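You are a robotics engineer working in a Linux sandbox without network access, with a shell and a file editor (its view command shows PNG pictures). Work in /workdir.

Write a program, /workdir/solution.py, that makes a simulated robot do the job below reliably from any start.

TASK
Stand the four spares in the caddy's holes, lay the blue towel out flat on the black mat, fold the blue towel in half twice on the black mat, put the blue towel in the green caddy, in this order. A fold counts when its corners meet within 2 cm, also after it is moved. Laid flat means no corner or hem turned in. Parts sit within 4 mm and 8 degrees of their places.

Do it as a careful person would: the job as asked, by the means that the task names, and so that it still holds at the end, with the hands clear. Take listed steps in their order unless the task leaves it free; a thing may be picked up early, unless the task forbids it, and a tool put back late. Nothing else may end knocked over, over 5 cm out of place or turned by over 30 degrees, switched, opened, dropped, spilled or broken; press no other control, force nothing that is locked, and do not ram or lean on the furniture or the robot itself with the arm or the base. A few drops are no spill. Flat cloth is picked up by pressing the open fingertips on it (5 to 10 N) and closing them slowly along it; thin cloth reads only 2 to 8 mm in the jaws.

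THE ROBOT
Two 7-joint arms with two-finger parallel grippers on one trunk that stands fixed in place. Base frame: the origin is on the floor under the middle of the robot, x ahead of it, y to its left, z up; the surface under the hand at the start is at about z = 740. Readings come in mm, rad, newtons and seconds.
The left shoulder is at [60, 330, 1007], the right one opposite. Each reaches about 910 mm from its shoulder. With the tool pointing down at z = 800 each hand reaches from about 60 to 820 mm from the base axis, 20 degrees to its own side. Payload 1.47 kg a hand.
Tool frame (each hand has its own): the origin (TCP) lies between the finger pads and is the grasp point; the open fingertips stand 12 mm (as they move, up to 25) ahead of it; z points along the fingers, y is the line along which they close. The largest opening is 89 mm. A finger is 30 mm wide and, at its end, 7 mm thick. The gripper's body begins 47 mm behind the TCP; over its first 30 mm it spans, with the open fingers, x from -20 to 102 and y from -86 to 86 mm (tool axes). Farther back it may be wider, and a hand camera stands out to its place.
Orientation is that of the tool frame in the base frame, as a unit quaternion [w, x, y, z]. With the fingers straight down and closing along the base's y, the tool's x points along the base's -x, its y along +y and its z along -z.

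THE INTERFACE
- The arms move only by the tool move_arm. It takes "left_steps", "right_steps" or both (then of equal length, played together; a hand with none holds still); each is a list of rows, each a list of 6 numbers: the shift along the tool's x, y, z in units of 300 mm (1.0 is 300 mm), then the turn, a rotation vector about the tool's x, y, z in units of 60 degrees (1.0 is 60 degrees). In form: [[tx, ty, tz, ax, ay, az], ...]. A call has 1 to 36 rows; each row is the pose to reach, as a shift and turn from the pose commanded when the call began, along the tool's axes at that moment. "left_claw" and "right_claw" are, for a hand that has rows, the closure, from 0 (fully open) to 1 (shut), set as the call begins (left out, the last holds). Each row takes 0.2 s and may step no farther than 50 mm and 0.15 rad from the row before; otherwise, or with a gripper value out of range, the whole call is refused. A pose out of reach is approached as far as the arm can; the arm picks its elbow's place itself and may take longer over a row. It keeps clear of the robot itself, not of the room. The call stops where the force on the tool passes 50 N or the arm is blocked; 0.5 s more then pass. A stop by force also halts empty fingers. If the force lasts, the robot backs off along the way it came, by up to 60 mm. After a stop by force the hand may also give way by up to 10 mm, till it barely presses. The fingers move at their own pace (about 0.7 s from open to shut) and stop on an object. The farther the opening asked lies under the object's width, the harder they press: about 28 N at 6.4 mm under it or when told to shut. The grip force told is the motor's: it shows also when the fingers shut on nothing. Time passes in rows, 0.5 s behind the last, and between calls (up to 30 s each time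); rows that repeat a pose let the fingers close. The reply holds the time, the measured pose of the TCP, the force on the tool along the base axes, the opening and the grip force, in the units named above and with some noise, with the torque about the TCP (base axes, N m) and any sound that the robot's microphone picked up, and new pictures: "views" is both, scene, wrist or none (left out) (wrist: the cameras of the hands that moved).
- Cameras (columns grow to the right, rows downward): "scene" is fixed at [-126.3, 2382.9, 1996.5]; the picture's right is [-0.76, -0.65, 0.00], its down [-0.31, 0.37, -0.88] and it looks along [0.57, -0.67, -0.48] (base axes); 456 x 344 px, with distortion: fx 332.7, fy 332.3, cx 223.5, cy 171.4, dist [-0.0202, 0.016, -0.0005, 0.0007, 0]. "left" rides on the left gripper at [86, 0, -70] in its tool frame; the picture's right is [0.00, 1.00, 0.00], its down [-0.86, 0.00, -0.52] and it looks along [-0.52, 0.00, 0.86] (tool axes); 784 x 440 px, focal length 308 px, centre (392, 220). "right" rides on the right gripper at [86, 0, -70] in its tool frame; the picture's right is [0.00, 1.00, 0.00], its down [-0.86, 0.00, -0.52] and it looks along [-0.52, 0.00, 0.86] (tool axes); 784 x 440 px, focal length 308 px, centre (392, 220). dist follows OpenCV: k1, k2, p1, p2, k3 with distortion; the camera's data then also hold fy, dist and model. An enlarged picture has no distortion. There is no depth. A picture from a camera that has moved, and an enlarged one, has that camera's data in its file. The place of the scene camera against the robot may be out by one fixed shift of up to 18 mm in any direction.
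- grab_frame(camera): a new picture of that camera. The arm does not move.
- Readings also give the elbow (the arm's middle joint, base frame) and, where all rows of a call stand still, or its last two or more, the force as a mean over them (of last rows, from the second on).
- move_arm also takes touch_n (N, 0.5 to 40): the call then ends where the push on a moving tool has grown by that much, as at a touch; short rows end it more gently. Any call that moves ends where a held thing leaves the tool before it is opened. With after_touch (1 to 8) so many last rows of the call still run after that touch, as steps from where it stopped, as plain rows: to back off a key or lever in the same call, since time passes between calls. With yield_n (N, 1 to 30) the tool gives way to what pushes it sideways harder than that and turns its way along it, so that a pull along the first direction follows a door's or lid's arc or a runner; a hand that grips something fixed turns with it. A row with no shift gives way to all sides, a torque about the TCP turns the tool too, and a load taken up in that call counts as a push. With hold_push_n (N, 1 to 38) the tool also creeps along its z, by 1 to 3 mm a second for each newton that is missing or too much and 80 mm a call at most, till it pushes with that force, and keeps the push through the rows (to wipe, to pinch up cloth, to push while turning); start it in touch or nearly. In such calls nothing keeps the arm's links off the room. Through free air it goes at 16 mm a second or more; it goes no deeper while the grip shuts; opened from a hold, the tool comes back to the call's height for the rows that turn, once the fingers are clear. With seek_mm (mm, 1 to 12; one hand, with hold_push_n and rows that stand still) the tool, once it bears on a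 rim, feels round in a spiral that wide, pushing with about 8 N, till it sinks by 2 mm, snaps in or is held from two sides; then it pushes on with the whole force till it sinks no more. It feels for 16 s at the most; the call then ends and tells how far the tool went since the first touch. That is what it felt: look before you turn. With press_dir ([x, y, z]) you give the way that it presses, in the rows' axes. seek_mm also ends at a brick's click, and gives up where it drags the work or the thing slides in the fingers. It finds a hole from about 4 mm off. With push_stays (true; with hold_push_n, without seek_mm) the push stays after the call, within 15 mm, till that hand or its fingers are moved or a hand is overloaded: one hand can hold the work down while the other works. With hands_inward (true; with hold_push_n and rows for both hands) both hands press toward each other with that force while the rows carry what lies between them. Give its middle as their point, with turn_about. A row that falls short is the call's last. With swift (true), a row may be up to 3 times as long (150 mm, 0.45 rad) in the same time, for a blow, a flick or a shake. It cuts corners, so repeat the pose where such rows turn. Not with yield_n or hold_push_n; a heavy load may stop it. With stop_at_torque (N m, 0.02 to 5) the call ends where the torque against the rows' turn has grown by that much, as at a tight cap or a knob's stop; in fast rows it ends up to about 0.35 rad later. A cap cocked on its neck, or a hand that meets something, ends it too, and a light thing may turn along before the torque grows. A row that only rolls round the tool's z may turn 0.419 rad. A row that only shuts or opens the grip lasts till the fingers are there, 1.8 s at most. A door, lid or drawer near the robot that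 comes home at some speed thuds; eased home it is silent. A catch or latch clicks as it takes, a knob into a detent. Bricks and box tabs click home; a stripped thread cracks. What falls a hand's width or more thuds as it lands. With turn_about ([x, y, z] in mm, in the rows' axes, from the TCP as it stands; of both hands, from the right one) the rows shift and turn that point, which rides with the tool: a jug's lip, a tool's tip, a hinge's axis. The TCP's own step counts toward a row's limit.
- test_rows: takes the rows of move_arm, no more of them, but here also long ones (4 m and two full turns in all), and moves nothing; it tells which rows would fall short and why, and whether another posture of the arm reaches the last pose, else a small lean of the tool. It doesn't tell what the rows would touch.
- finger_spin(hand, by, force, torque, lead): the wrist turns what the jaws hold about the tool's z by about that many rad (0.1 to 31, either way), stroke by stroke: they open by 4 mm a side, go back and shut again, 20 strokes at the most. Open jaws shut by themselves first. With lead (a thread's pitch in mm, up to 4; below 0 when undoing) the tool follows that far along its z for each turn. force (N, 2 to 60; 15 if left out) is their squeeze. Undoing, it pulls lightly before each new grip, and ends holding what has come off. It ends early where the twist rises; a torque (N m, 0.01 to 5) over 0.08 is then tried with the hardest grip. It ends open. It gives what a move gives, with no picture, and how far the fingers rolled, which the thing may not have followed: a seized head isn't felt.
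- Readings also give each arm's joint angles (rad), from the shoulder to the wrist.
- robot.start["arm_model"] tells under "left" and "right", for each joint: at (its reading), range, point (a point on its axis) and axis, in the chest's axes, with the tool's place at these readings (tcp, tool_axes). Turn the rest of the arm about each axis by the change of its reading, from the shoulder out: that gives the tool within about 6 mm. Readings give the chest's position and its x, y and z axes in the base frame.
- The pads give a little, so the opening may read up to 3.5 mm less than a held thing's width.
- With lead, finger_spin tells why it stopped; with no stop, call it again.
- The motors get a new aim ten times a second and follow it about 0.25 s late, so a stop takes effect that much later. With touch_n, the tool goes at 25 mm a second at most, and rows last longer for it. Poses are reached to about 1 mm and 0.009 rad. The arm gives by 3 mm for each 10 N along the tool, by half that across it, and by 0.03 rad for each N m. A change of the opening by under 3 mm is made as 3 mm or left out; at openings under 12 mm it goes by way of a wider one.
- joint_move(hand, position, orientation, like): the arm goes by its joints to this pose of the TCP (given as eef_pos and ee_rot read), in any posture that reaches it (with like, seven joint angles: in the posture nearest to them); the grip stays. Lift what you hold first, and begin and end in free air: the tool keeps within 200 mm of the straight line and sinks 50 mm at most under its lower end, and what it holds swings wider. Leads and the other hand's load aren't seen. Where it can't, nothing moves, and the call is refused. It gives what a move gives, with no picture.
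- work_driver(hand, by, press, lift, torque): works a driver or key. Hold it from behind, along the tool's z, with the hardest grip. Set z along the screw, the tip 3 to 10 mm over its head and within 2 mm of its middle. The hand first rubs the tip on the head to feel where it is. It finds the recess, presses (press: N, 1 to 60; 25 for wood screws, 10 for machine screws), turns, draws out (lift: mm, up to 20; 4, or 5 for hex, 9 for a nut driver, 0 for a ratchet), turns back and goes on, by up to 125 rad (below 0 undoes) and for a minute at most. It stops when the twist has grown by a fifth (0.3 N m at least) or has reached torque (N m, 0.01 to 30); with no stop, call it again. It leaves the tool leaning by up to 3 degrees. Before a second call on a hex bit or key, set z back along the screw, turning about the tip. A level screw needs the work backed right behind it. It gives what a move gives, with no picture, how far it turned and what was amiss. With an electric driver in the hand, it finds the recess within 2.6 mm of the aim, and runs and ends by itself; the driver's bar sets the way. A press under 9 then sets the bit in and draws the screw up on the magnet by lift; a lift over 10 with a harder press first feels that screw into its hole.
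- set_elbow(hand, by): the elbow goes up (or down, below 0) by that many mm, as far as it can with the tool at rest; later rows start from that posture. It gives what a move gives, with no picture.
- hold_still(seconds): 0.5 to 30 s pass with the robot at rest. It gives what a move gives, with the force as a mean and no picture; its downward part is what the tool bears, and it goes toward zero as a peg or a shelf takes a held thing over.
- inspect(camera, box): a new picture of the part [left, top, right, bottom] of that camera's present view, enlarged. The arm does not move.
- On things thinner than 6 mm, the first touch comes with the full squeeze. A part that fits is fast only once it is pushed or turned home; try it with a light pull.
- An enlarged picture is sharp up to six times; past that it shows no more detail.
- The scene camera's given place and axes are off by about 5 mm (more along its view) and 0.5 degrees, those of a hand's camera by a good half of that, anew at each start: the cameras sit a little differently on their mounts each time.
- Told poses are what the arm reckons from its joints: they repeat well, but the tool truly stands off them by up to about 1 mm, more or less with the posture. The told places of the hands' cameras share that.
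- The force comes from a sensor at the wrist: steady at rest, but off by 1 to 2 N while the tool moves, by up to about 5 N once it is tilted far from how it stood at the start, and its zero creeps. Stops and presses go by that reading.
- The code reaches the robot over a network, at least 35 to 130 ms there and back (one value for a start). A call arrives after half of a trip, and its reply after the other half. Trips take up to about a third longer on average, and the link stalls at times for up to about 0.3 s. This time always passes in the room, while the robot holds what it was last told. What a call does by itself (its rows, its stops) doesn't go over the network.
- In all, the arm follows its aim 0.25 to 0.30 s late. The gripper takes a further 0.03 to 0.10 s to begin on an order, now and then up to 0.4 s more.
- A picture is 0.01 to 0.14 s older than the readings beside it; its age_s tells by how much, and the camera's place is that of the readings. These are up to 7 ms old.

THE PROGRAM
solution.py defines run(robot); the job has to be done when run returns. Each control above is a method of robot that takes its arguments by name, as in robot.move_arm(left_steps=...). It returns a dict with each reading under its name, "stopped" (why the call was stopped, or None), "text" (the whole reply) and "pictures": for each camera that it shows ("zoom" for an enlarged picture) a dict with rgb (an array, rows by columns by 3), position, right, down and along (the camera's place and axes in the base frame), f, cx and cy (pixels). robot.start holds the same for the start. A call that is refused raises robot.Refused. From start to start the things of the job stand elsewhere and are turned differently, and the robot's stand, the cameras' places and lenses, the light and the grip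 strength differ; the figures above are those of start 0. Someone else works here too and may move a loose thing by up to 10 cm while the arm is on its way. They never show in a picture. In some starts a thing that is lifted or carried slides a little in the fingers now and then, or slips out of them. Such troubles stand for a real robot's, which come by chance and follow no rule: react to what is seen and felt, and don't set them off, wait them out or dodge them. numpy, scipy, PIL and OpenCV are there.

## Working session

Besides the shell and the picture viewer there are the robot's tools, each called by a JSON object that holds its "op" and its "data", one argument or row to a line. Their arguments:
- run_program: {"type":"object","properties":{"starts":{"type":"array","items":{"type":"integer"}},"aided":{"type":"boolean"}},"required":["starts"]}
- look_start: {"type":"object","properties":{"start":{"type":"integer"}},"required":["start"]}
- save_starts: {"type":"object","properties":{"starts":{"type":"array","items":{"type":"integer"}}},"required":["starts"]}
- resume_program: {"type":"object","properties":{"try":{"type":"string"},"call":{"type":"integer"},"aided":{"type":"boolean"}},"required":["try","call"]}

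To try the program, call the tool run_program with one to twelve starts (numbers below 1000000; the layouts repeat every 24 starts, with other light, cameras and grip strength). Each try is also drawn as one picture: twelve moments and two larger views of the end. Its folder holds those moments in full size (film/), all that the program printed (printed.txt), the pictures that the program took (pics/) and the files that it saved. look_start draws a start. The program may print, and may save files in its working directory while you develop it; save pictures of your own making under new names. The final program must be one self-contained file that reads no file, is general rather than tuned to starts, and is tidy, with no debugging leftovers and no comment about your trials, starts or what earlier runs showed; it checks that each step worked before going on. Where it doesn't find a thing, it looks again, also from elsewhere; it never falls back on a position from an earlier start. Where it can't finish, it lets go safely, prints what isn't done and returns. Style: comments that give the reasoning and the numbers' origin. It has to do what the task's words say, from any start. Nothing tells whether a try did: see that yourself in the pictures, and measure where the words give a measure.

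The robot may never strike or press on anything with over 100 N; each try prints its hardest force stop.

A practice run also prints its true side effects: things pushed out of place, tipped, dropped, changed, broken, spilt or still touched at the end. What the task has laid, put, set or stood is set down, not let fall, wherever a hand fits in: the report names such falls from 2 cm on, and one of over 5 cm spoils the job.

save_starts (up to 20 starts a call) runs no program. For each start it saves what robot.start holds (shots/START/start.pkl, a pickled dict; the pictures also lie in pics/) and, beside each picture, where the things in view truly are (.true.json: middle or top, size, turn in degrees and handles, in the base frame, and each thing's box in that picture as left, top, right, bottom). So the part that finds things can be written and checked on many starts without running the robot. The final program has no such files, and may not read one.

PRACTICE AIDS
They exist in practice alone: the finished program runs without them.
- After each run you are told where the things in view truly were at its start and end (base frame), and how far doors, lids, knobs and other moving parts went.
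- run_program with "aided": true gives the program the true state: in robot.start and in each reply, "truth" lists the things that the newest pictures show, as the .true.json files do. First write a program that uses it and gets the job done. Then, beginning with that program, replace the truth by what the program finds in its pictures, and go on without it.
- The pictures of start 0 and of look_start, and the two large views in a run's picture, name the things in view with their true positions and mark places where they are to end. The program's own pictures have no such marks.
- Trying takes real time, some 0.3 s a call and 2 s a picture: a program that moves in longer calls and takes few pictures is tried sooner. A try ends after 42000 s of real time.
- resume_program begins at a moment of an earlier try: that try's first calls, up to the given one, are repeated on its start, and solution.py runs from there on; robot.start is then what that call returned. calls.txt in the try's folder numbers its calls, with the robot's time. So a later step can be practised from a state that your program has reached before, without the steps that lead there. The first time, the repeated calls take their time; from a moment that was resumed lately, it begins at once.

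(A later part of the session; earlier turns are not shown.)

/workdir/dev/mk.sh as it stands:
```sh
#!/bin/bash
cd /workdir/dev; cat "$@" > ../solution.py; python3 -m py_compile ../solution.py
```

```bash
cd /workdir/src && wc -l *.py && cat mk.sh res.sh none.py && cat a_base.py
```

```text
    36 _entry.py
    35 _v.py
   453 a_base.py
   216 b_find.py
   369 c_spares.py
   210 d_1see.py
   256 d_2handle.py
   191 d_3spread.py
   384 d_4fold.py
   105 dbg.py
     0 none.py
    35 x4.py
    30 x5.py
    33 x6.py
  2353 total
#!/bin/bash
# usage: mk.sh entry.py  (dev build)
cd /workdir/src; cat a_base.py b_find.py c_spares.py $(ls d_*.py 2>/dev/null) dbg.py $1 > ../solution.py; python3 -m py_compile ../solution.py; python3 -m pyflakes ../solution.py 2>/dev/null
#!/bin/bash
# res.sh entry.py RUN:CALL ... : dev build for resuming (carries the calibrations over)
cd /workdir/src; python3 - "$@" <<'P'
import sys,re
S={}
for a in sys.argv[2:]:
    r,c=a.split(':')[:2]
    setup=eval(re.search(r'SETUP (.*)',open(f'../runs/{r}/notes.txt').read()).group(1))
    t=[l.split() for l in open(f'../runs/{r}/calls.txt')]; t=[float(l[1]) for l in t if l and l[0]==c][0]
    S[t]=(a,setup)
open('_entry.py','w').write('SETUPS = %r\n'%S+open(sys.argv[1]).read())
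P
./mk.sh _entry.py
"""Stand four spares in a caddy, then spread a towel, fold it twice and lay it in the caddy.

Lengths are in mm and angles in degrees, in the base frame. All places come from the hand cameras;
the scene camera is too far off to be of use. Only the things' sizes and colours are given here.
"""
from collections import Counter, namedtuple
from itertools import combinations, product

import cv2
import numpy as np
from scipy.ndimage import gaussian_filter1d, map_coordinates, maximum_filter1d
from scipy.optimize import least_squares
from scipy.signal import find_peaks
from scipy.spatial.transform import Rotation

UP = np.array([0., 0., 1.])
HANDS = ('left', 'right')
OTHER = {'left': 'right', 'right': 'left'}
SIDE = {'left': 1, 'right': -1}
SHOULDER = {hand: np.array([60., 330. * SIDE[hand]]) for hand in HANDS}
WIDE = 88.8                              # the full opening, as it reads
CAMERA = np.array([86., 0., -70.])       # a hand camera in its tool's frame
FINGERTIP = (((15, 47.5, 10.1), (15, 50.5, 10.1)),      # an open finger's outline, in the tool's frame:
             ((15, 52.4, 8), (15, 52.4, -3)),           # its front edge, its back, the end of its pad
             ((-8, 45.4, 11.5), (10, 45.4, 11.5)))
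LOOK_DOWN = 31                           # with this lean of the tool its camera looks straight down
ELBOW_LIMIT = -378                       # the wall is at y = -545, and the elbow's housing is bulky

TABLE = 740.
MAT = TABLE + 3
CADDY_FLOOR, BLOCK_TOP, CADDY_RIM = MAT + 1, MAT + 29, MAT + 31

# Hue from, hue to, least saturation, after white balance. Glare pales the pot's lid and the
# carton's top, so their limits are low; wood (0.5) differs from the phial (0.75) in saturation.
COLOURS = {'blue': (195, 235, 0.22), 'towel': (195, 235, 0.3), 'green': (100, 165, 0.25), 'yellow': (41, 66, 0.42),
           'orange': (12, 37, 0.66), 'wood': (20, 42, 0.36)}


class Setback(Exception):
    """A step has not worked out."""


# ---------------------------------------------------------------------------------- geometry

def unit(vector):
    return np.asarray(vector, float) / np.linalg.norm(vector)


def distance(a, b):
    return float(np.linalg.norm(np.subtract(a, b)))


def wrap(angle, period=360):
    """The equal angle nearest to zero."""
    return (angle + period / 2) % period - period / 2


def toward(heading):
    """The level unit vector with this heading."""
    return np.array([np.cos(np.radians(heading)), np.sin(np.radians(heading)), 0.])


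def heading_of(vector):
    return float(np.degrees(np.arctan2(vector[1], vector[0])))


def angle_from(first, second):
    """The turn about the vertical from one vector to another; also for rows of vectors."""
    return np.degrees(np.arctan2(np.cross(first, second)[..., 2], (first * second).sum(-1)))


def at_height(point, z):
    return np.array([point[0], point[1], z], float)


def turn(axis, angle):
    return Rotation.from_rotvec(np.radians(angle) * np.asarray(axis, float)).as_matrix()


def turn_between(first, second):
    """The rotation vector (rad) from one orientation to another, in the first one's axes."""
    return Rotation.from_matrix(first.T @ second).as_rotvec()


def tool(heading=0., lean=0., roll=0.):
    """The orientation with the fingers leaning from straight down toward the heading.

    At roll 0 the camera is on the upper, far side and the jaws close across the heading.
    """
    return turn(UP, heading) @ turn([0, -1, 0], lean) @ np.diag([1., -1., -1.]) @ turn(UP, roll)


def bearing(hand, point):
    """The heading from a hand's shoulder to a point. Leaning this way is easiest on the wrist."""
    return heading_of(np.asarray(point[:2]) - SHOULDER[hand])


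def outstretched(hand, point, lean, roll=0.):
    return np.array(point, float), tool(bearing(hand, point), lean, roll)


def raised(pose, by):
    return pose[0] + by * UP, pose[1]


def looking(eye, axes=tool(0, LOOK_DOWN)):
    """The tool's pose that puts its camera at the eye."""
    return np.asarray(eye, float) - axes @ CAMERA, axes


def finger_length(opening):
    """How far the fingertips stand ahead of the TCP: 12 mm when open, 24 when shut.

    The fingers swing on links of 55 mm whose pivots lie 8.9 mm off the middle.
    """
    return np.sqrt(55 ** 2 - (opening / 2 - 8.9) ** 2) - 30.04


def meeting_point(lines):
    """The point nearest to all (origin, direction) lines, and its greatest distance from them."""
    across = [np.eye(3) - np.outer(way, way) for _, way in lines]
    point = np.linalg.solve(sum(across), sum(a @ origin for a, (origin, _) in zip(across, lines)))
    return point, max(np.linalg.norm(np.cross(point - origin, way)) for origin, way in lines)


def circle(radius, count=32, phase=0.):
    angles = np.radians(phase + np.arange(count) * 360 / count)
    return radius * np.c_[np.cos(angles), np.sin(angles)]


# ---------------------------------------------------------------------------------- pictures

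def sample(image, pixels):
    """Interpolated values of a one-channel image; a pixel's middle lies at +0.5."""
    return map_coordinates(image, [pixels[..., 1] - .5, pixels[..., 0] - .5], order=1, mode='nearest')


def patches(mask, least=1):
    """The outer contours of a mask's patches, largest first, in pixel coordinates."""
    contours = cv2.findContours(mask.astype(np.uint8), cv2.RETR_EXTERNAL, cv2.CHAIN_APPROX_NONE)[0]
    contours = sorted(contours, key=cv2.contourArea, reverse=True)
    return [c[:, 0] + .5 for c in contours if cv2.contourArea(c) >= least]


def opened(mask, size=3):
    return cv2.morphologyEx(mask.astype(np.uint8), cv2.MORPH_OPEN, np.ones((size, size)))


def area_of(polygon):
    return cv2.contourArea(np.float32(polygon[:, :2]))


class Box(namedtuple('Box', 'centre heading length width')):
    """A level rectangle; its length lies along the heading."""

    @classmethod
    def around(cls, points, near=0.):
        """The smallest one that holds the points, with the heading nearest to `near`."""
        centre, sides, angle = cv2.minAreaRect(np.float32(np.asarray(points)[:, :2]))
        heading = near + wrap(angle - near, 90)
        if round((heading - angle) / 90) % 2:
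            sides = sides[::-1]
        return cls(at_height(centre, MAT), heading, *sides)

    def point(self, ahead=0., left=0., z=MAT):
        return at_height(self.centre + ahead * toward(self.heading) + left * toward(self.heading + 90), z)

    def local(self, points):
        """Ahead and to the left of the middle."""
        return (np.asarray(points)[..., :2] - self.centre[:2]) @ turn(UP, self.heading)[:2, :2]

    def holds(self, points, margin=0.):
        return (np.abs(self.local(points)) <= np.array([self.length, self.width]) / 2 + margin).all(-1)


def around(point, size):
    return Box(at_height(point, MAT), 0., size, size)


class View:
    """A hand camera's picture, corrected for the camera's seat and its colour cast."""

    def __init__(self, picture, shift=np.zeros(3), gains=1.):
        self.axes = np.array([picture[key] for key in ('right', 'down', 'along')], float).T
        self.eye = np.array(picture['position'], float) + self.axes @ shift
        self.focal = picture['f']
        self.middle = np.array([picture['cx'], picture['cy']], float)
        self.rgb = np.float32(picture['rgb'] * gains)
        smooth = cv2.GaussianBlur(self.rgb, (0, 0), 0.7)
        self.grey = smooth.mean(2)
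        self.hue, self.saturation, self.value = cv2.split(cv2.cvtColor(smooth, cv2.COLOR_RGB2HSV))

    def blank(self, points):
        """Takes the colour out of the convex thing with these corners."""
        cv2.fillConvexPoly(self.saturation, cv2.convexHull(np.int32(self.pixels(points))), 0)

    def pixels(self, points):
        local = (np.asarray(points, float) - self.eye) @ self.axes
        return self.middle + self.focal * local[..., :2] / np.maximum(local[..., 2:], 1)

    def rays(self, pixels):
        flat = (np.asarray(pixels, float) - self.middle) / self.focal
        rays = np.concatenate([flat, np.ones_like(flat[..., :1])], -1) @ self.axes.T
        return rays / np.linalg.norm(rays, axis=-1, keepdims=True)

    def on_level(self, pixels, z):
        rays = self.rays(pixels)
        return self.eye + rays * (z - self.eye[2]) / np.minimum(rays[..., 2:], -0.01)

    def mask(self, colour):
        first, last, least = COLOURS[colour]
        return (self.hue > first) & (self.hue < last) & (self.saturation > least) & (self.value > 25)

    def inside(self, pixels, margin=2):
        return ((pixels > margin) & (pixels < np.array(self.grey.shape[::-1]) - margin)).all(-1)


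# ---------------------------------------------------------------------------------- the robot

class Arm:
    """One arm's kinematics, to foresee where its elbow will go."""

    def __init__(self, model, chest):
        self.zero = np.array(model['at'])
        self.limits = np.array(model['range']).T
        self.pivots = np.array(model['point']) + chest
        self.hinges = np.array([unit(axis) for axis in model['axis']])
        self.tcp = np.array(model['tcp']) + chest
        self.tool_axes = Rotation.from_matrix(np.array(model['tool_axes']).T).as_matrix()

    def forward(self, joints):
        """The tool's pose, and each joint's pivot and axis."""
        turns = Rotation.from_rotvec(self.hinges * (joints - self.zero)[:, None]).as_matrix()
        axes, shift, pivots, hinges = np.eye(3), np.zeros(3), [], []
        for pivot, hinge, joint in zip(self.pivots, self.hinges, turns):
            pivots.append(axes @ pivot + shift)
            hinges.append(axes @ hinge)
            axes, shift = axes @ joint, shift + axes @ (pivot - joint @ pivot)
        return axes @ self.tcp + shift, axes @ self.tool_axes, np.array(pivots), np.array(hinges)

    def reach(self, joints, pose, elbow_y=None, locked=()):
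        """The joints that give the pose with the least change, as rows do, and the elbow's y.

        With elbow_y the one joint to spare is used to bring the elbow there.
        """
        for _ in range(40):
            point, axes, pivots, hinges = self.forward(joints)
            error = np.r_[pose[0] - point, 200 * axes @ turn_between(axes, pose[1])]    # 200 mm a radian
            slopes = np.vstack([np.cross(hinges, point - pivots).T, 200 * hinges.T])
            slopes[:, list(locked)] = 0
            if elbow_y is not None:
                error = np.r_[error, 0.2 * (elbow_y - pivots[3, 1])]
                slopes = np.vstack([slopes, 0.2 * np.cross(hinges, pivots[3] - pivots)[:, 1] * (np.arange(7) < 3)])
            if np.linalg.norm(error) < 0.3:
                break
            change = slopes.T @ np.linalg.solve(slopes @ slopes.T + 100 * np.eye(len(error)), error)
            joints = np.clip(joints + change * 0.3 / max(np.abs(change).max(), 0.3), *self.limits)
        return joints, pivots[3, 1]

    def neutral(self, pose):
        """The joints that give the pose with the elbow on top and the forearm least twisted."""
        joints = np.array([0., 0., 0., 2., 0., 0.5, 0.])
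        for locked in ((2, 4), (2,)):
            joints = self.reach(joints, pose, locked=locked)[0]
        return joints

    def middle_line(self, pose):
        """Points along the arm from the elbow to the fingers."""
        pivots = self.forward(self.neutral(pose))[2]
        return np.linspace(pivots[[3, 4, 6]], [*pivots[[4, 6]], pose[0]], 8).reshape(-1, 3)

    def outmost_elbow(self, joints, path):
        outmost = np.inf
        for pose in path:
            joints, elbow_y = self.reach(joints, pose)
            outmost = min(outmost, elbow_y)
        return outmost


class Rig:
    """The robot, moved by poses in the base frame."""

    def __init__(self, robot):
        self.robot = robot
        self.reply = robot.start
        dbg_start(robot)  #DBG
        self.arms = {hand: Arm(robot.start['arm_model'][hand], np.array(robot.start['chest position'])) for hand in HANDS}
        self.shift = {hand: np.zeros(3) for hand in HANDS}
        self.gains = {hand: np.ones(3) for hand in HANDS}
        self.stopped = None

    def position(self, hand):
        return np.array(self.reply[hand + '_eef_pos'], float)

    def axes(self, hand):
        w, x, y, z = self.reply[hand + '_ee_rot']
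        return Rotation.from_quat([x, y, z, w]).as_matrix()

    def pose(self, hand):
        return self.position(hand), self.axes(hand)

    def joints(self, hand):
        return np.array(self.reply[hand + '_joint angles'])

    def reaches(self, hand, pose):
        """Whether the arm gets there with its elbow still bent and its wrist short of the stop at 3.05 rad."""
        arm = self.arms[hand]
        joints = arm.neutral(pose)
        return distance(arm.forward(joints)[0], pose[0]) < 2 and joints[3] > 0.7 and abs(joints[6]) < 2.75

    def room_between(self, poses):
        """The least distance between the arms' middle lines with the hands in these poses."""
        left, right = (self.arms[hand].middle_line(poses[hand]) for hand in HANDS)
        return np.linalg.norm(left[:, None] - right, axis=2).min()

    def opening(self, hand):
        return self.reply[hand + '_opening']

    def call(self, control, **arguments):
        try:
            self.reply = getattr(self.robot, control)(**arguments)
        except self.robot.Refused as refusal:
            raise Setback(f'{control} was refused: {refusal}')
        self.stopped = self.reply['stopped']
        dbg_call(self, control)  #DBG

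    def view(self, hand, box=None):
        """A camera's picture, or the part of it in a box, enlarged."""
        reply = self.robot.inspect(camera=hand, box=box) if box else self.robot.grab_frame(camera=hand)
        dbg_truth(reply, 1)  #DBG
        view = View(reply['pictures']['zoom' if box else hand], self.shift[hand], self.gains[hand])
        opening = self.opening(hand)
        for side in (1, -1):                          # the pads take on the colour of what is near them
            pad = [(x, side * (opening / 2 + y), z) for x in (-16, 16) for y in (-0.5, 8) for z in (-30, finger_length(opening))]
            view.blank(self.position(hand) + pad @ self.axes(hand).T)
        return view

    def play(self, paths, jaws=None, **options):
        """Plays one pose a row, 36 rows a call, until a call is stopped."""
        for first in range(0, len(next(iter(paths.values()))), 36):
            arguments = dict(options)
            for hand, path in paths.items():
                origin, axes = self.pose(hand)
                arguments[hand + '_steps'] = [
                    np.r_[axes.T @ (point - origin) / 300, np.degrees(turn_between(axes, goal)) / 60].tolist()
                    for point, goal in path[first:first + 36]]
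                opening = jaws.get(hand) if isinstance(jaws, dict) else jaws
                if opening is not None:
                    arguments[hand + '_claw'] = float(np.clip(1 - opening / WIDE, 0, 1))
            self.call('move_arm', **arguments)
            if self.stopped:
                break

    def move(self, routes, jaws=None, step=35., rest=0, **options):
        """Moves hands through (point, axes) poses together, `step` mm a row; None keeps a value.

        Without a touch guard or a push, a stop or a pose that is not reached is a setback.
        """
        routes = {hand: route if isinstance(route, list) else [route] for hand, route in routes.items()}
        paths = {hand: [self.pose(hand)] for hand in routes}
        for leg in range(max(map(len, routes.values()))):
            legs = {}
            for hand, route in routes.items():
                origin, axes = paths[hand][-1]
                point, goal = route[min(leg, len(route) - 1)]
                legs[hand] = (origin, axes, np.zeros(3) if point is None else point - origin,
                              np.zeros(3) if goal is None else turn_between(axes, goal))
            rows = int(max(max(np.linalg.norm(shift) / step, np.linalg.norm(spin) / 0.13)
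                           for _, _, shift, spin in legs.values())) + 1
            for hand, (origin, axes, shift, spin) in legs.items():
                paths[hand] += [(origin + shift * part, axes @ Rotation.from_rotvec(spin * part).as_matrix())
                                for part in np.arange(1, rows + 1) / rows]
        if 'right' in paths:
            self.keep_elbow_in(paths['right'])
        self.play({hand: path[1:] + path[-1:] * rest for hand, path in paths.items()}, jaws, **options)
        if not options:
            if self.stopped:
                raise Setback(f'a move was stopped ({self.stopped})')
            for hand, path in paths.items():
                if distance(self.position(hand), path[-1][0]) > 25:
                    note('SHORT', hand, self.position(hand), self.joints(hand).round(2).tolist(), why(self))  #DBG
                    raise Setback(f'the {hand} hand did not reach {path[-1][0].round()}')

    def keep_elbow_in(self, path):
        """Swings the right elbow inward first if the path would take it to the wall."""
        arm, joints = self.arms['right'], self.joints('right')
        pose = arm.forward(joints)[:2]
        now = self.reply['right_elbow'][1]
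        if arm.outmost_elbow(joints, path) > min(ELBOW_LIMIT, now - 3):
            return
        postures = [joints]
        for inward in range(30, 211, 30):       # in small steps, as the tool strays between postures
            postures.append(arm.reach(postures[-1], pose, now + inward)[0])
            if arm.outmost_elbow(postures[-1], path) > ELBOW_LIMIT + 15:
                note('swing', inward, now, self.position('right'), path[-1][0])  #DBG
                for posture in postures[1:]:
                    self.posture('right', path[0], posture)
                return
        raise Setback('the right elbow would meet the wall')

    def grip(self, hands, opening, **options):
        """Opens or shuts the jaws in place; such a row lasts till the fingers are there."""
        hands = [hands] if isinstance(hands, str) else hands
        self.play({hand: [self.pose(hand)] for hand in hands}, opening, **options)

    def rise(self, hands, by, jaws=None):
        hands = [hands] if isinstance(hands, str) else hands
        self.move({hand: (self.position(hand) + by * UP, None) for hand in hands}, jaws)

    def posture(self, hand, pose, like=None):
        """Goes to a pose by the joints.

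        Rows let the elbow drift, and may turn the forearm over where the wrist gets straight.
        Not for poses with the wrist bent up: to those joint_move swings the elbow far out.
        """
        like = self.arms[hand].neutral(pose) if like is None else like
        x, y, z, w = Rotation.from_matrix(pose[1]).as_quat().tolist()
        try:
            self.call('joint_move', hand=hand, position=pose[0].tolist(), orientation=[w, x, y, z], like=like.tolist())
        except Setback:
            note('REFUSED', hand, pose[0], like)  #DBG
            if distance(pose[0], self.position(hand)) < 3:
                raise
            self.move({hand: pose})
        if np.abs(like - self.joints(hand)).max() > 0.12: note('POSTURE', hand, pose[0], like.round(2).tolist(), self.joints(hand).round(2).tolist(), self.reply[hand + '_elbow'])  #DBG
        if self.stopped:
            raise Setback(f'the {hand} arm was stopped ({self.stopped})')

    def calibrate(self, hand, views):
        """Finds how a camera sits from where it sees the tips of the open fingers.

        The fingers are dark and ride with the camera, so they stay dark in the brightest of
        several pictures. What is left, a turn of about 0.3 degrees, is 0.5 mm at working range.
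        """
        image = np.log(np.max([view.grey for view in views], 0) + 20)
        lean = np.radians(LOOK_DOWN)
        to_camera = np.array([[0, 1, 0], [-np.cos(lean), 0, -np.sin(lean)], [-np.sin(lean), 0, np.cos(lean)]])
        shifts = np.stack(np.meshgrid(*[np.arange(-32, 32, 0.5)] * 2), -1).reshape(-1, 1, 2)
        lines = []
        for side in (1, -1):
            score = 0
            for ends in FINGERTIP:
                local = (np.linspace(*ends, 8) * [1, side, 1] - CAMERA) @ to_camera.T
                pixels = views[0].middle + views[0].focal * local[:, :2] / local[:, 2:]
                outward = side * unit(pixels[-1] - pixels[0])[::-1] * [1.5, -1.5]
                score = score + (sample(image, pixels + shifts + outward)
                                 - sample(image, pixels + shifts - outward)).mean(1).clip(0) ** 0.5
            tip = to_camera @ (np.mean(FINGERTIP[0], 0) * [1, side, 1] - CAMERA)
            seen = tip[:2] / tip[2] + shifts[score.argmax(), 0] / views[0].focal
            lines.append((tip, unit([*seen, 1])))
        shift, miss = meeting_point(lines)
        if miss < 1.5 and np.abs(shift).max() < 14:
            self.shift[hand] = shift
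```

```bash
cd /workdir/src && cat b_find.py
```

```text
# ---------------------------------------------------------------------------------- finding things

# rings: (radius, height) of the coloured part of the body. plain: from where to where it is white or steel.
# hole: its width in the caddy's block. grip: how far above its foot a spare is taken, near its top so
# that the fingers clear the block.
Spare = namedtuple('Spare', 'name colour width height rings plain hole grip')
TUBE = Spare('tube spanner', None, 22, 70, ((11, 0), (11, 70)), (0, 70), 23.3, 60)
POT = Spare('grease pot', 'blue', 41, 54, ((20, 14), (21.5, 54)), (0, 14), 41.3, 48)
CARTON = Spare('plug carton', 'yellow', 24, 75, ((17, 0), (17, 75)), (0, 0), 25.5, 63)
PHIAL = Spare('oil phial', 'orange', 32, 84, ((16, 0), (16, 61), (11, 67)), (30, 57), 33.4, 59)
# The narrow gaps between the holes suit this order best.
SPARES = (TUBE, POT, CARTON, PHIAL)

# foot: the middle of the bottom face. heading: of a side if it stands, of its top if it lies.
# misfit: how far (mm) the outline seen is from the one expected.
Place = namedtuple('Place', 'foot heading lying misfit')
Caddy = namedtuple('Caddy', 'box block holes')   # the box heads toward the block's end
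Bench = namedtuple('Bench', 'mat edge')          # edge: the x of the table's near edge


def find_mat(view):
    """The mat is the large patch darker than the table (0.6 times as bright) and without colour."""
    grid = np.stack(np.meshgrid(np.arange(400., 1000, 2), np.arange(-500., 400, 2), [MAT]), -1)[:, :, 0]
    pixels = view.pixels(grid)
    grey, saturation = sample(view.grey, pixels), sample(view.saturation, pixels)
    plain = view.inside(pixels) & (saturation < 0.2)
    ahead = plain & (pixels[..., 1] < 250)         # the fingers begin below this row
    limit = cv2.threshold(grey[ahead].clip(0, 255).astype(np.uint8), 0, 255, cv2.THRESH_OTSU)[0]
    level = np.median(grey[ahead & (grey < limit)])
    found = patches(opened(plain & (grey < 1.28 * level) & (grey > 0.72 * level), 15), 150 ** 2)
    if found:
        mat = Box.around((found[0] - .5) * 2 + grid[0, 0, :2])
        if area_of(found[0]) * 4 > 0.7 * mat.length * mat.width:
            return mat


def find_edge(view, mat):
    """The table's near edge is the change of colour before the mat that runs along the mat's whole width."""
    points = np.array([[mat.point(-mat.length / 2 - before, left, TABLE) for left in np.arange(-0.5, 0.5, 0.01) * mat.width]
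                       for before in range(10, 80)])
    colours = np.array([sample(np.log(view.rgb[..., channel] + 10), view.pixels(points)) for channel in range(3)])
    change = np.median(gaussian_filter1d(colours, 1.5, axis=1, order=1), 2)
    return points[np.linalg.norm(change, axis=0).argmax(), :, 0].mean()


def white_balance(view, area):
    """The gains that make an area grey on the whole."""
    grid = [area.point(ahead * area.length, left * area.width)
            for ahead in np.linspace(-0.2, 0.4, 20) for left in np.linspace(-0.4, 0.4, 30)]
    pixels = view.pixels(grid)
    columns, rows = pixels[view.inside(pixels)].astype(int).T
    colour = np.median(view.rgb[rows, columns], 0)
    return colour.mean() / colour


def find_caddy(view):
    """The green tray, and the wooden block across one end of it."""
    green = opened(view.mask('green'), 2)
    found = patches(cv2.dilate(green, np.ones((3, 3))), 2000)
    if not found or not view.inside(found[0]).all():
        return None
    box = Box.around(view.on_level(found[0], CADDY_RIM))
    if box.width > box.length:
        box = Box.around(view.on_level(found[0], CADDY_RIM), box.heading + 90)
    rows, columns = np.nonzero(opened(view.mask('wood') & (view.saturation < COLOURS['orange'][2])))
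    wood = view.on_level(np.c_[columns, rows] + .5, BLOCK_TOP)
    wood = wood[box.holds(wood)]
    if len(wood) < 200:
        return None
    if np.median(box.local(wood)[:, 0]) < 0:
        box = box._replace(heading=wrap(box.heading + 180))
    # The block takes up the last 60 mm of the tray.
    return Caddy(box, Box(box.point(box.length / 2 - 32), box.heading, 60, box.width), {})


def compartment_of(caddy):
    """The caddy's floor, from its near wall to its block."""
    return Box(caddy.box.point(-27), caddy.box.heading, caddy.box.length - 64, caddy.box.width - 8)


def outline_of(spare, width, heading, count=32):
    """Points along the outline of a spare's cross-section, or of its hole."""
    ring = circle(width / 2, count)
    if spare is CARTON:
        ring = (ring * (width / 2) / np.abs(ring).max(1, keepdims=True)) @ turn(UP, -heading)[:2, :2]
    return np.c_[ring, np.zeros(count)]


def contrast(view, image, centres, outer, inner):
    """How much higher the image is on the outer outline than on the inner, all the way round.

    It is the mean of the two weakest of eight sectors, so a mere arc of an edge does not count.
    """
    step = sample(image, view.pixels(centres[:, None] + outer)) - sample(image, view.pixels(centres[:, None] + inner))
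    return np.sort(step.reshape(len(centres), 8, -1).mean(2), 1)[:, :2].mean(1)


def best_spot(score, box, z, step=1.5):
    """Where in the box the score is highest: first on a grid, then to a fifth of a millimetre."""
    def grid(reach_ahead, reach_left, step):
        ahead, left = np.meshgrid(np.arange(-reach_ahead, reach_ahead, step), np.arange(-reach_left, reach_left, step))
        return np.c_[ahead.ravel(), left.ravel(), 0 * left.ravel()] @ turn(UP, -box.heading)

    spots = box.point(z=z) + grid(box.length / 2, box.width / 2, step)
    spots = spots[score(spots).argmax()] + grid(3, 3, 0.2)
    scores = score(spots)
    return spots[scores >= scores.max() - 0.1 * abs(scores.max())].mean(0), scores.max()


def find_hole(view, caddy, spare):
    """The middle of the spare's hole: the spot with wood all round an outline of its size."""
    wood = np.log(view.rgb[..., 0] + 10)          # the block's top is redder and lighter than any hole
    outer, inner = (outline_of(spare, spare.hole + more, caddy.box.heading) for more in (3, -3))
    hole, score = best_spot(lambda spots: contrast(view, wood, spots, outer, inner), caddy.block, BLOCK_TOP)
    DBG['hole'] = score  #DBG
    return hole if score > 0.25 else None


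def middle_of(spare, place):
    return place.foot + spare.height / 2 * (toward(place.heading) if place.lying else UP)


def fit_standing(view, spare, pixels):
    """The place where the standing spare's outline matches that of these pixels best.

    Convex outlines are compared by how far they reach in each of 24 directions.
    """
    ways = circle(1, 24)
    section = circle(1, 4, 45) if spare is CARTON else circle(1, 24)
    body = np.vstack([np.c_[radius * section, np.full(len(section), z)] for radius, z in spare.rings])
    reach = (pixels @ ways.T).max(0) + 0.5
    rough = view.on_level((pixels.min(0) + pixels.max(0)) / 2, MAT + 25)
    scale = (view.eye[2] - MAT - 25) / view.focal

    def misfit(values):
        return scale * ((view.pixels(at_height(values, MAT) + body @ turn(UP, -values[2])) @ ways.T).max(0) - reach)

    fit = min((least_squares(misfit, [*rough[:2], heading], loss='soft_l1', max_nfev=25) for heading in (0, 45)),
              key=lambda fit: fit.cost)
    return Place(at_height(fit.x, MAT), fit.x[2], False, float(np.sqrt(np.mean(fit.fun ** 2))))


def find_lying(view, spare, area):
    """A lying spare is a bar lighter than what is round it, with its colour and its plain part in their order."""
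    reach = np.arange(-50, 51, 2.)
    grid = np.array([[area.point(ahead, left, MAT + spare.width / 2) for left in np.arange(-50, area.width + 51, 2) - area.width / 2]
                     for ahead in np.arange(-50, area.length + 51, 2) - area.length / 2])
    pixels = view.pixels(grid)
    light = sample(np.log(view.value * (1 - view.saturation * (spare is TUBE)) + 10), pixels)
    if spare is TUBE:                                 # no colour but the caddy's may be near, as the carton can glare white
        colour = np.float32(opened((view.saturation > 0.35) & ~view.mask('green'), 2))
        colour = cv2.dilate(sample(colour, pixels), np.ones((7, 7)))
    else:
        colour = sample(np.float32(view.mask(spare.colour)), pixels)
    length, best = spare.rings[-1][1], (-np.inf,)
    for heading in range(0, 180 if spare in (TUBE, CARTON) else 360, 4):
        along, across = (np.stack(np.meshgrid(reach, reach, indexing='ij'), -1) @ turn(UP, heading)[:2, :2]).transpose(2, 0, 1)
        outside = np.maximum(np.abs(along) - length / 2, np.abs(across) - spare.width / 2)
        bar, rim = outside < 0, np.abs(outside - 3) < 3
        order = np.where((spare.plain[0] < along + length / 2) & (along + length / 2 < spare.plain[1]), -1, 1)
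        score = (cv2.filter2D(light, -1, bar / bar.sum() - rim / rim.sum())
                 + cv2.filter2D(colour, -1, order * bar / bar.sum()))
        if spare is TUBE:                             # it has two ends, unlike a strip of table beside the mat
            for way in (1, -1):
                beyond = rim & (np.abs(across) < spare.width / 2) & (way * along > 0)
                score = np.minimum(score, 2 * cv2.filter2D(light, -1, bar / bar.sum() - beyond / beyond.sum()))
        score = score[25:-25, 25:-25]
        spot = np.unravel_index(score.argmax(), score.shape)
        best = max(best, (score[spot], heading + area.heading, spot))
    score, heading, spot = best
    DBG['lying'] = score  #DBG
    if score > (0.33 if spare is TUBE else 0.6):      # the bare bench scores up to 0.27; a colour adds up to 1
        return Place(grid[25:, 25:][spot] - length / 2 * toward(heading), heading, True, 0.)


def find_tube(view, area):
    """A standing tube shows as a bright ring round a dark bore."""
    light = np.log(view.grey + 10)
    ring, bore, beside = (outline_of(TUBE, width, 0, 16) for width in (20, 13, 27))

    def score(spots):
        return np.minimum(contrast(view, light, spots, ring, bore), contrast(view, light, spots, ring, beside) + 0.3)

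    top, strength = best_spot(score, area, MAT + TUBE.height, 2)
    DBG['tube'] = strength  #DBG
    return Place(at_height(top, MAT), 0., False, 0.) if strength > 0.35 else None


def find_standing(view, spare, area):
    """The place within the area where the spare's colour looks most like it standing, or None."""
    if spare is TUBE:
        return find_tube(view, area)
    # Glare bleaches parts of a top, and the label parts the phial's colour in two; both lie within 18 mm of colour.
    mask = opened(view.mask(spare.colour), 2)
    size = int(36 * view.focal / (view.eye[2] - MAT - 30)) | 1
    near = cv2.dilate(mask, cv2.getStructuringElement(cv2.MORPH_ELLIPSE, (size, size)))
    if spare is not PHIAL:
        mask |= opened(near & (view.value > 215) & (view.saturation < 0.45), 5)
    count, labels = cv2.connectedComponents(near if spare is PHIAL else cv2.dilate(mask, np.ones((5, 5))))
    places = []
    for label in range(1, count):
        rows, columns = np.nonzero(mask & (labels == label))
        pixels = np.c_[columns, rows] + .5
        size = len(pixels) * ((view.eye[2] - MAT - 30) / view.focal) ** 2
        if 150 < size < 9000 and area.holds(view.on_level(pixels.mean(0), MAT + 30)):
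            places.append(fit_standing(view, spare, pixels))
    return min(places, key=lambda place: place.misfit, default=None)


def find_below(view, spare, area):
    """A spare's place from straight above, where only a standing one fits its outline to within 2 mm."""
    place = find_standing(view, spare, area)
    lies = place.misfit > 2 if place else spare is TUBE
    return find_lying(view, spare, area) if lies else place
```

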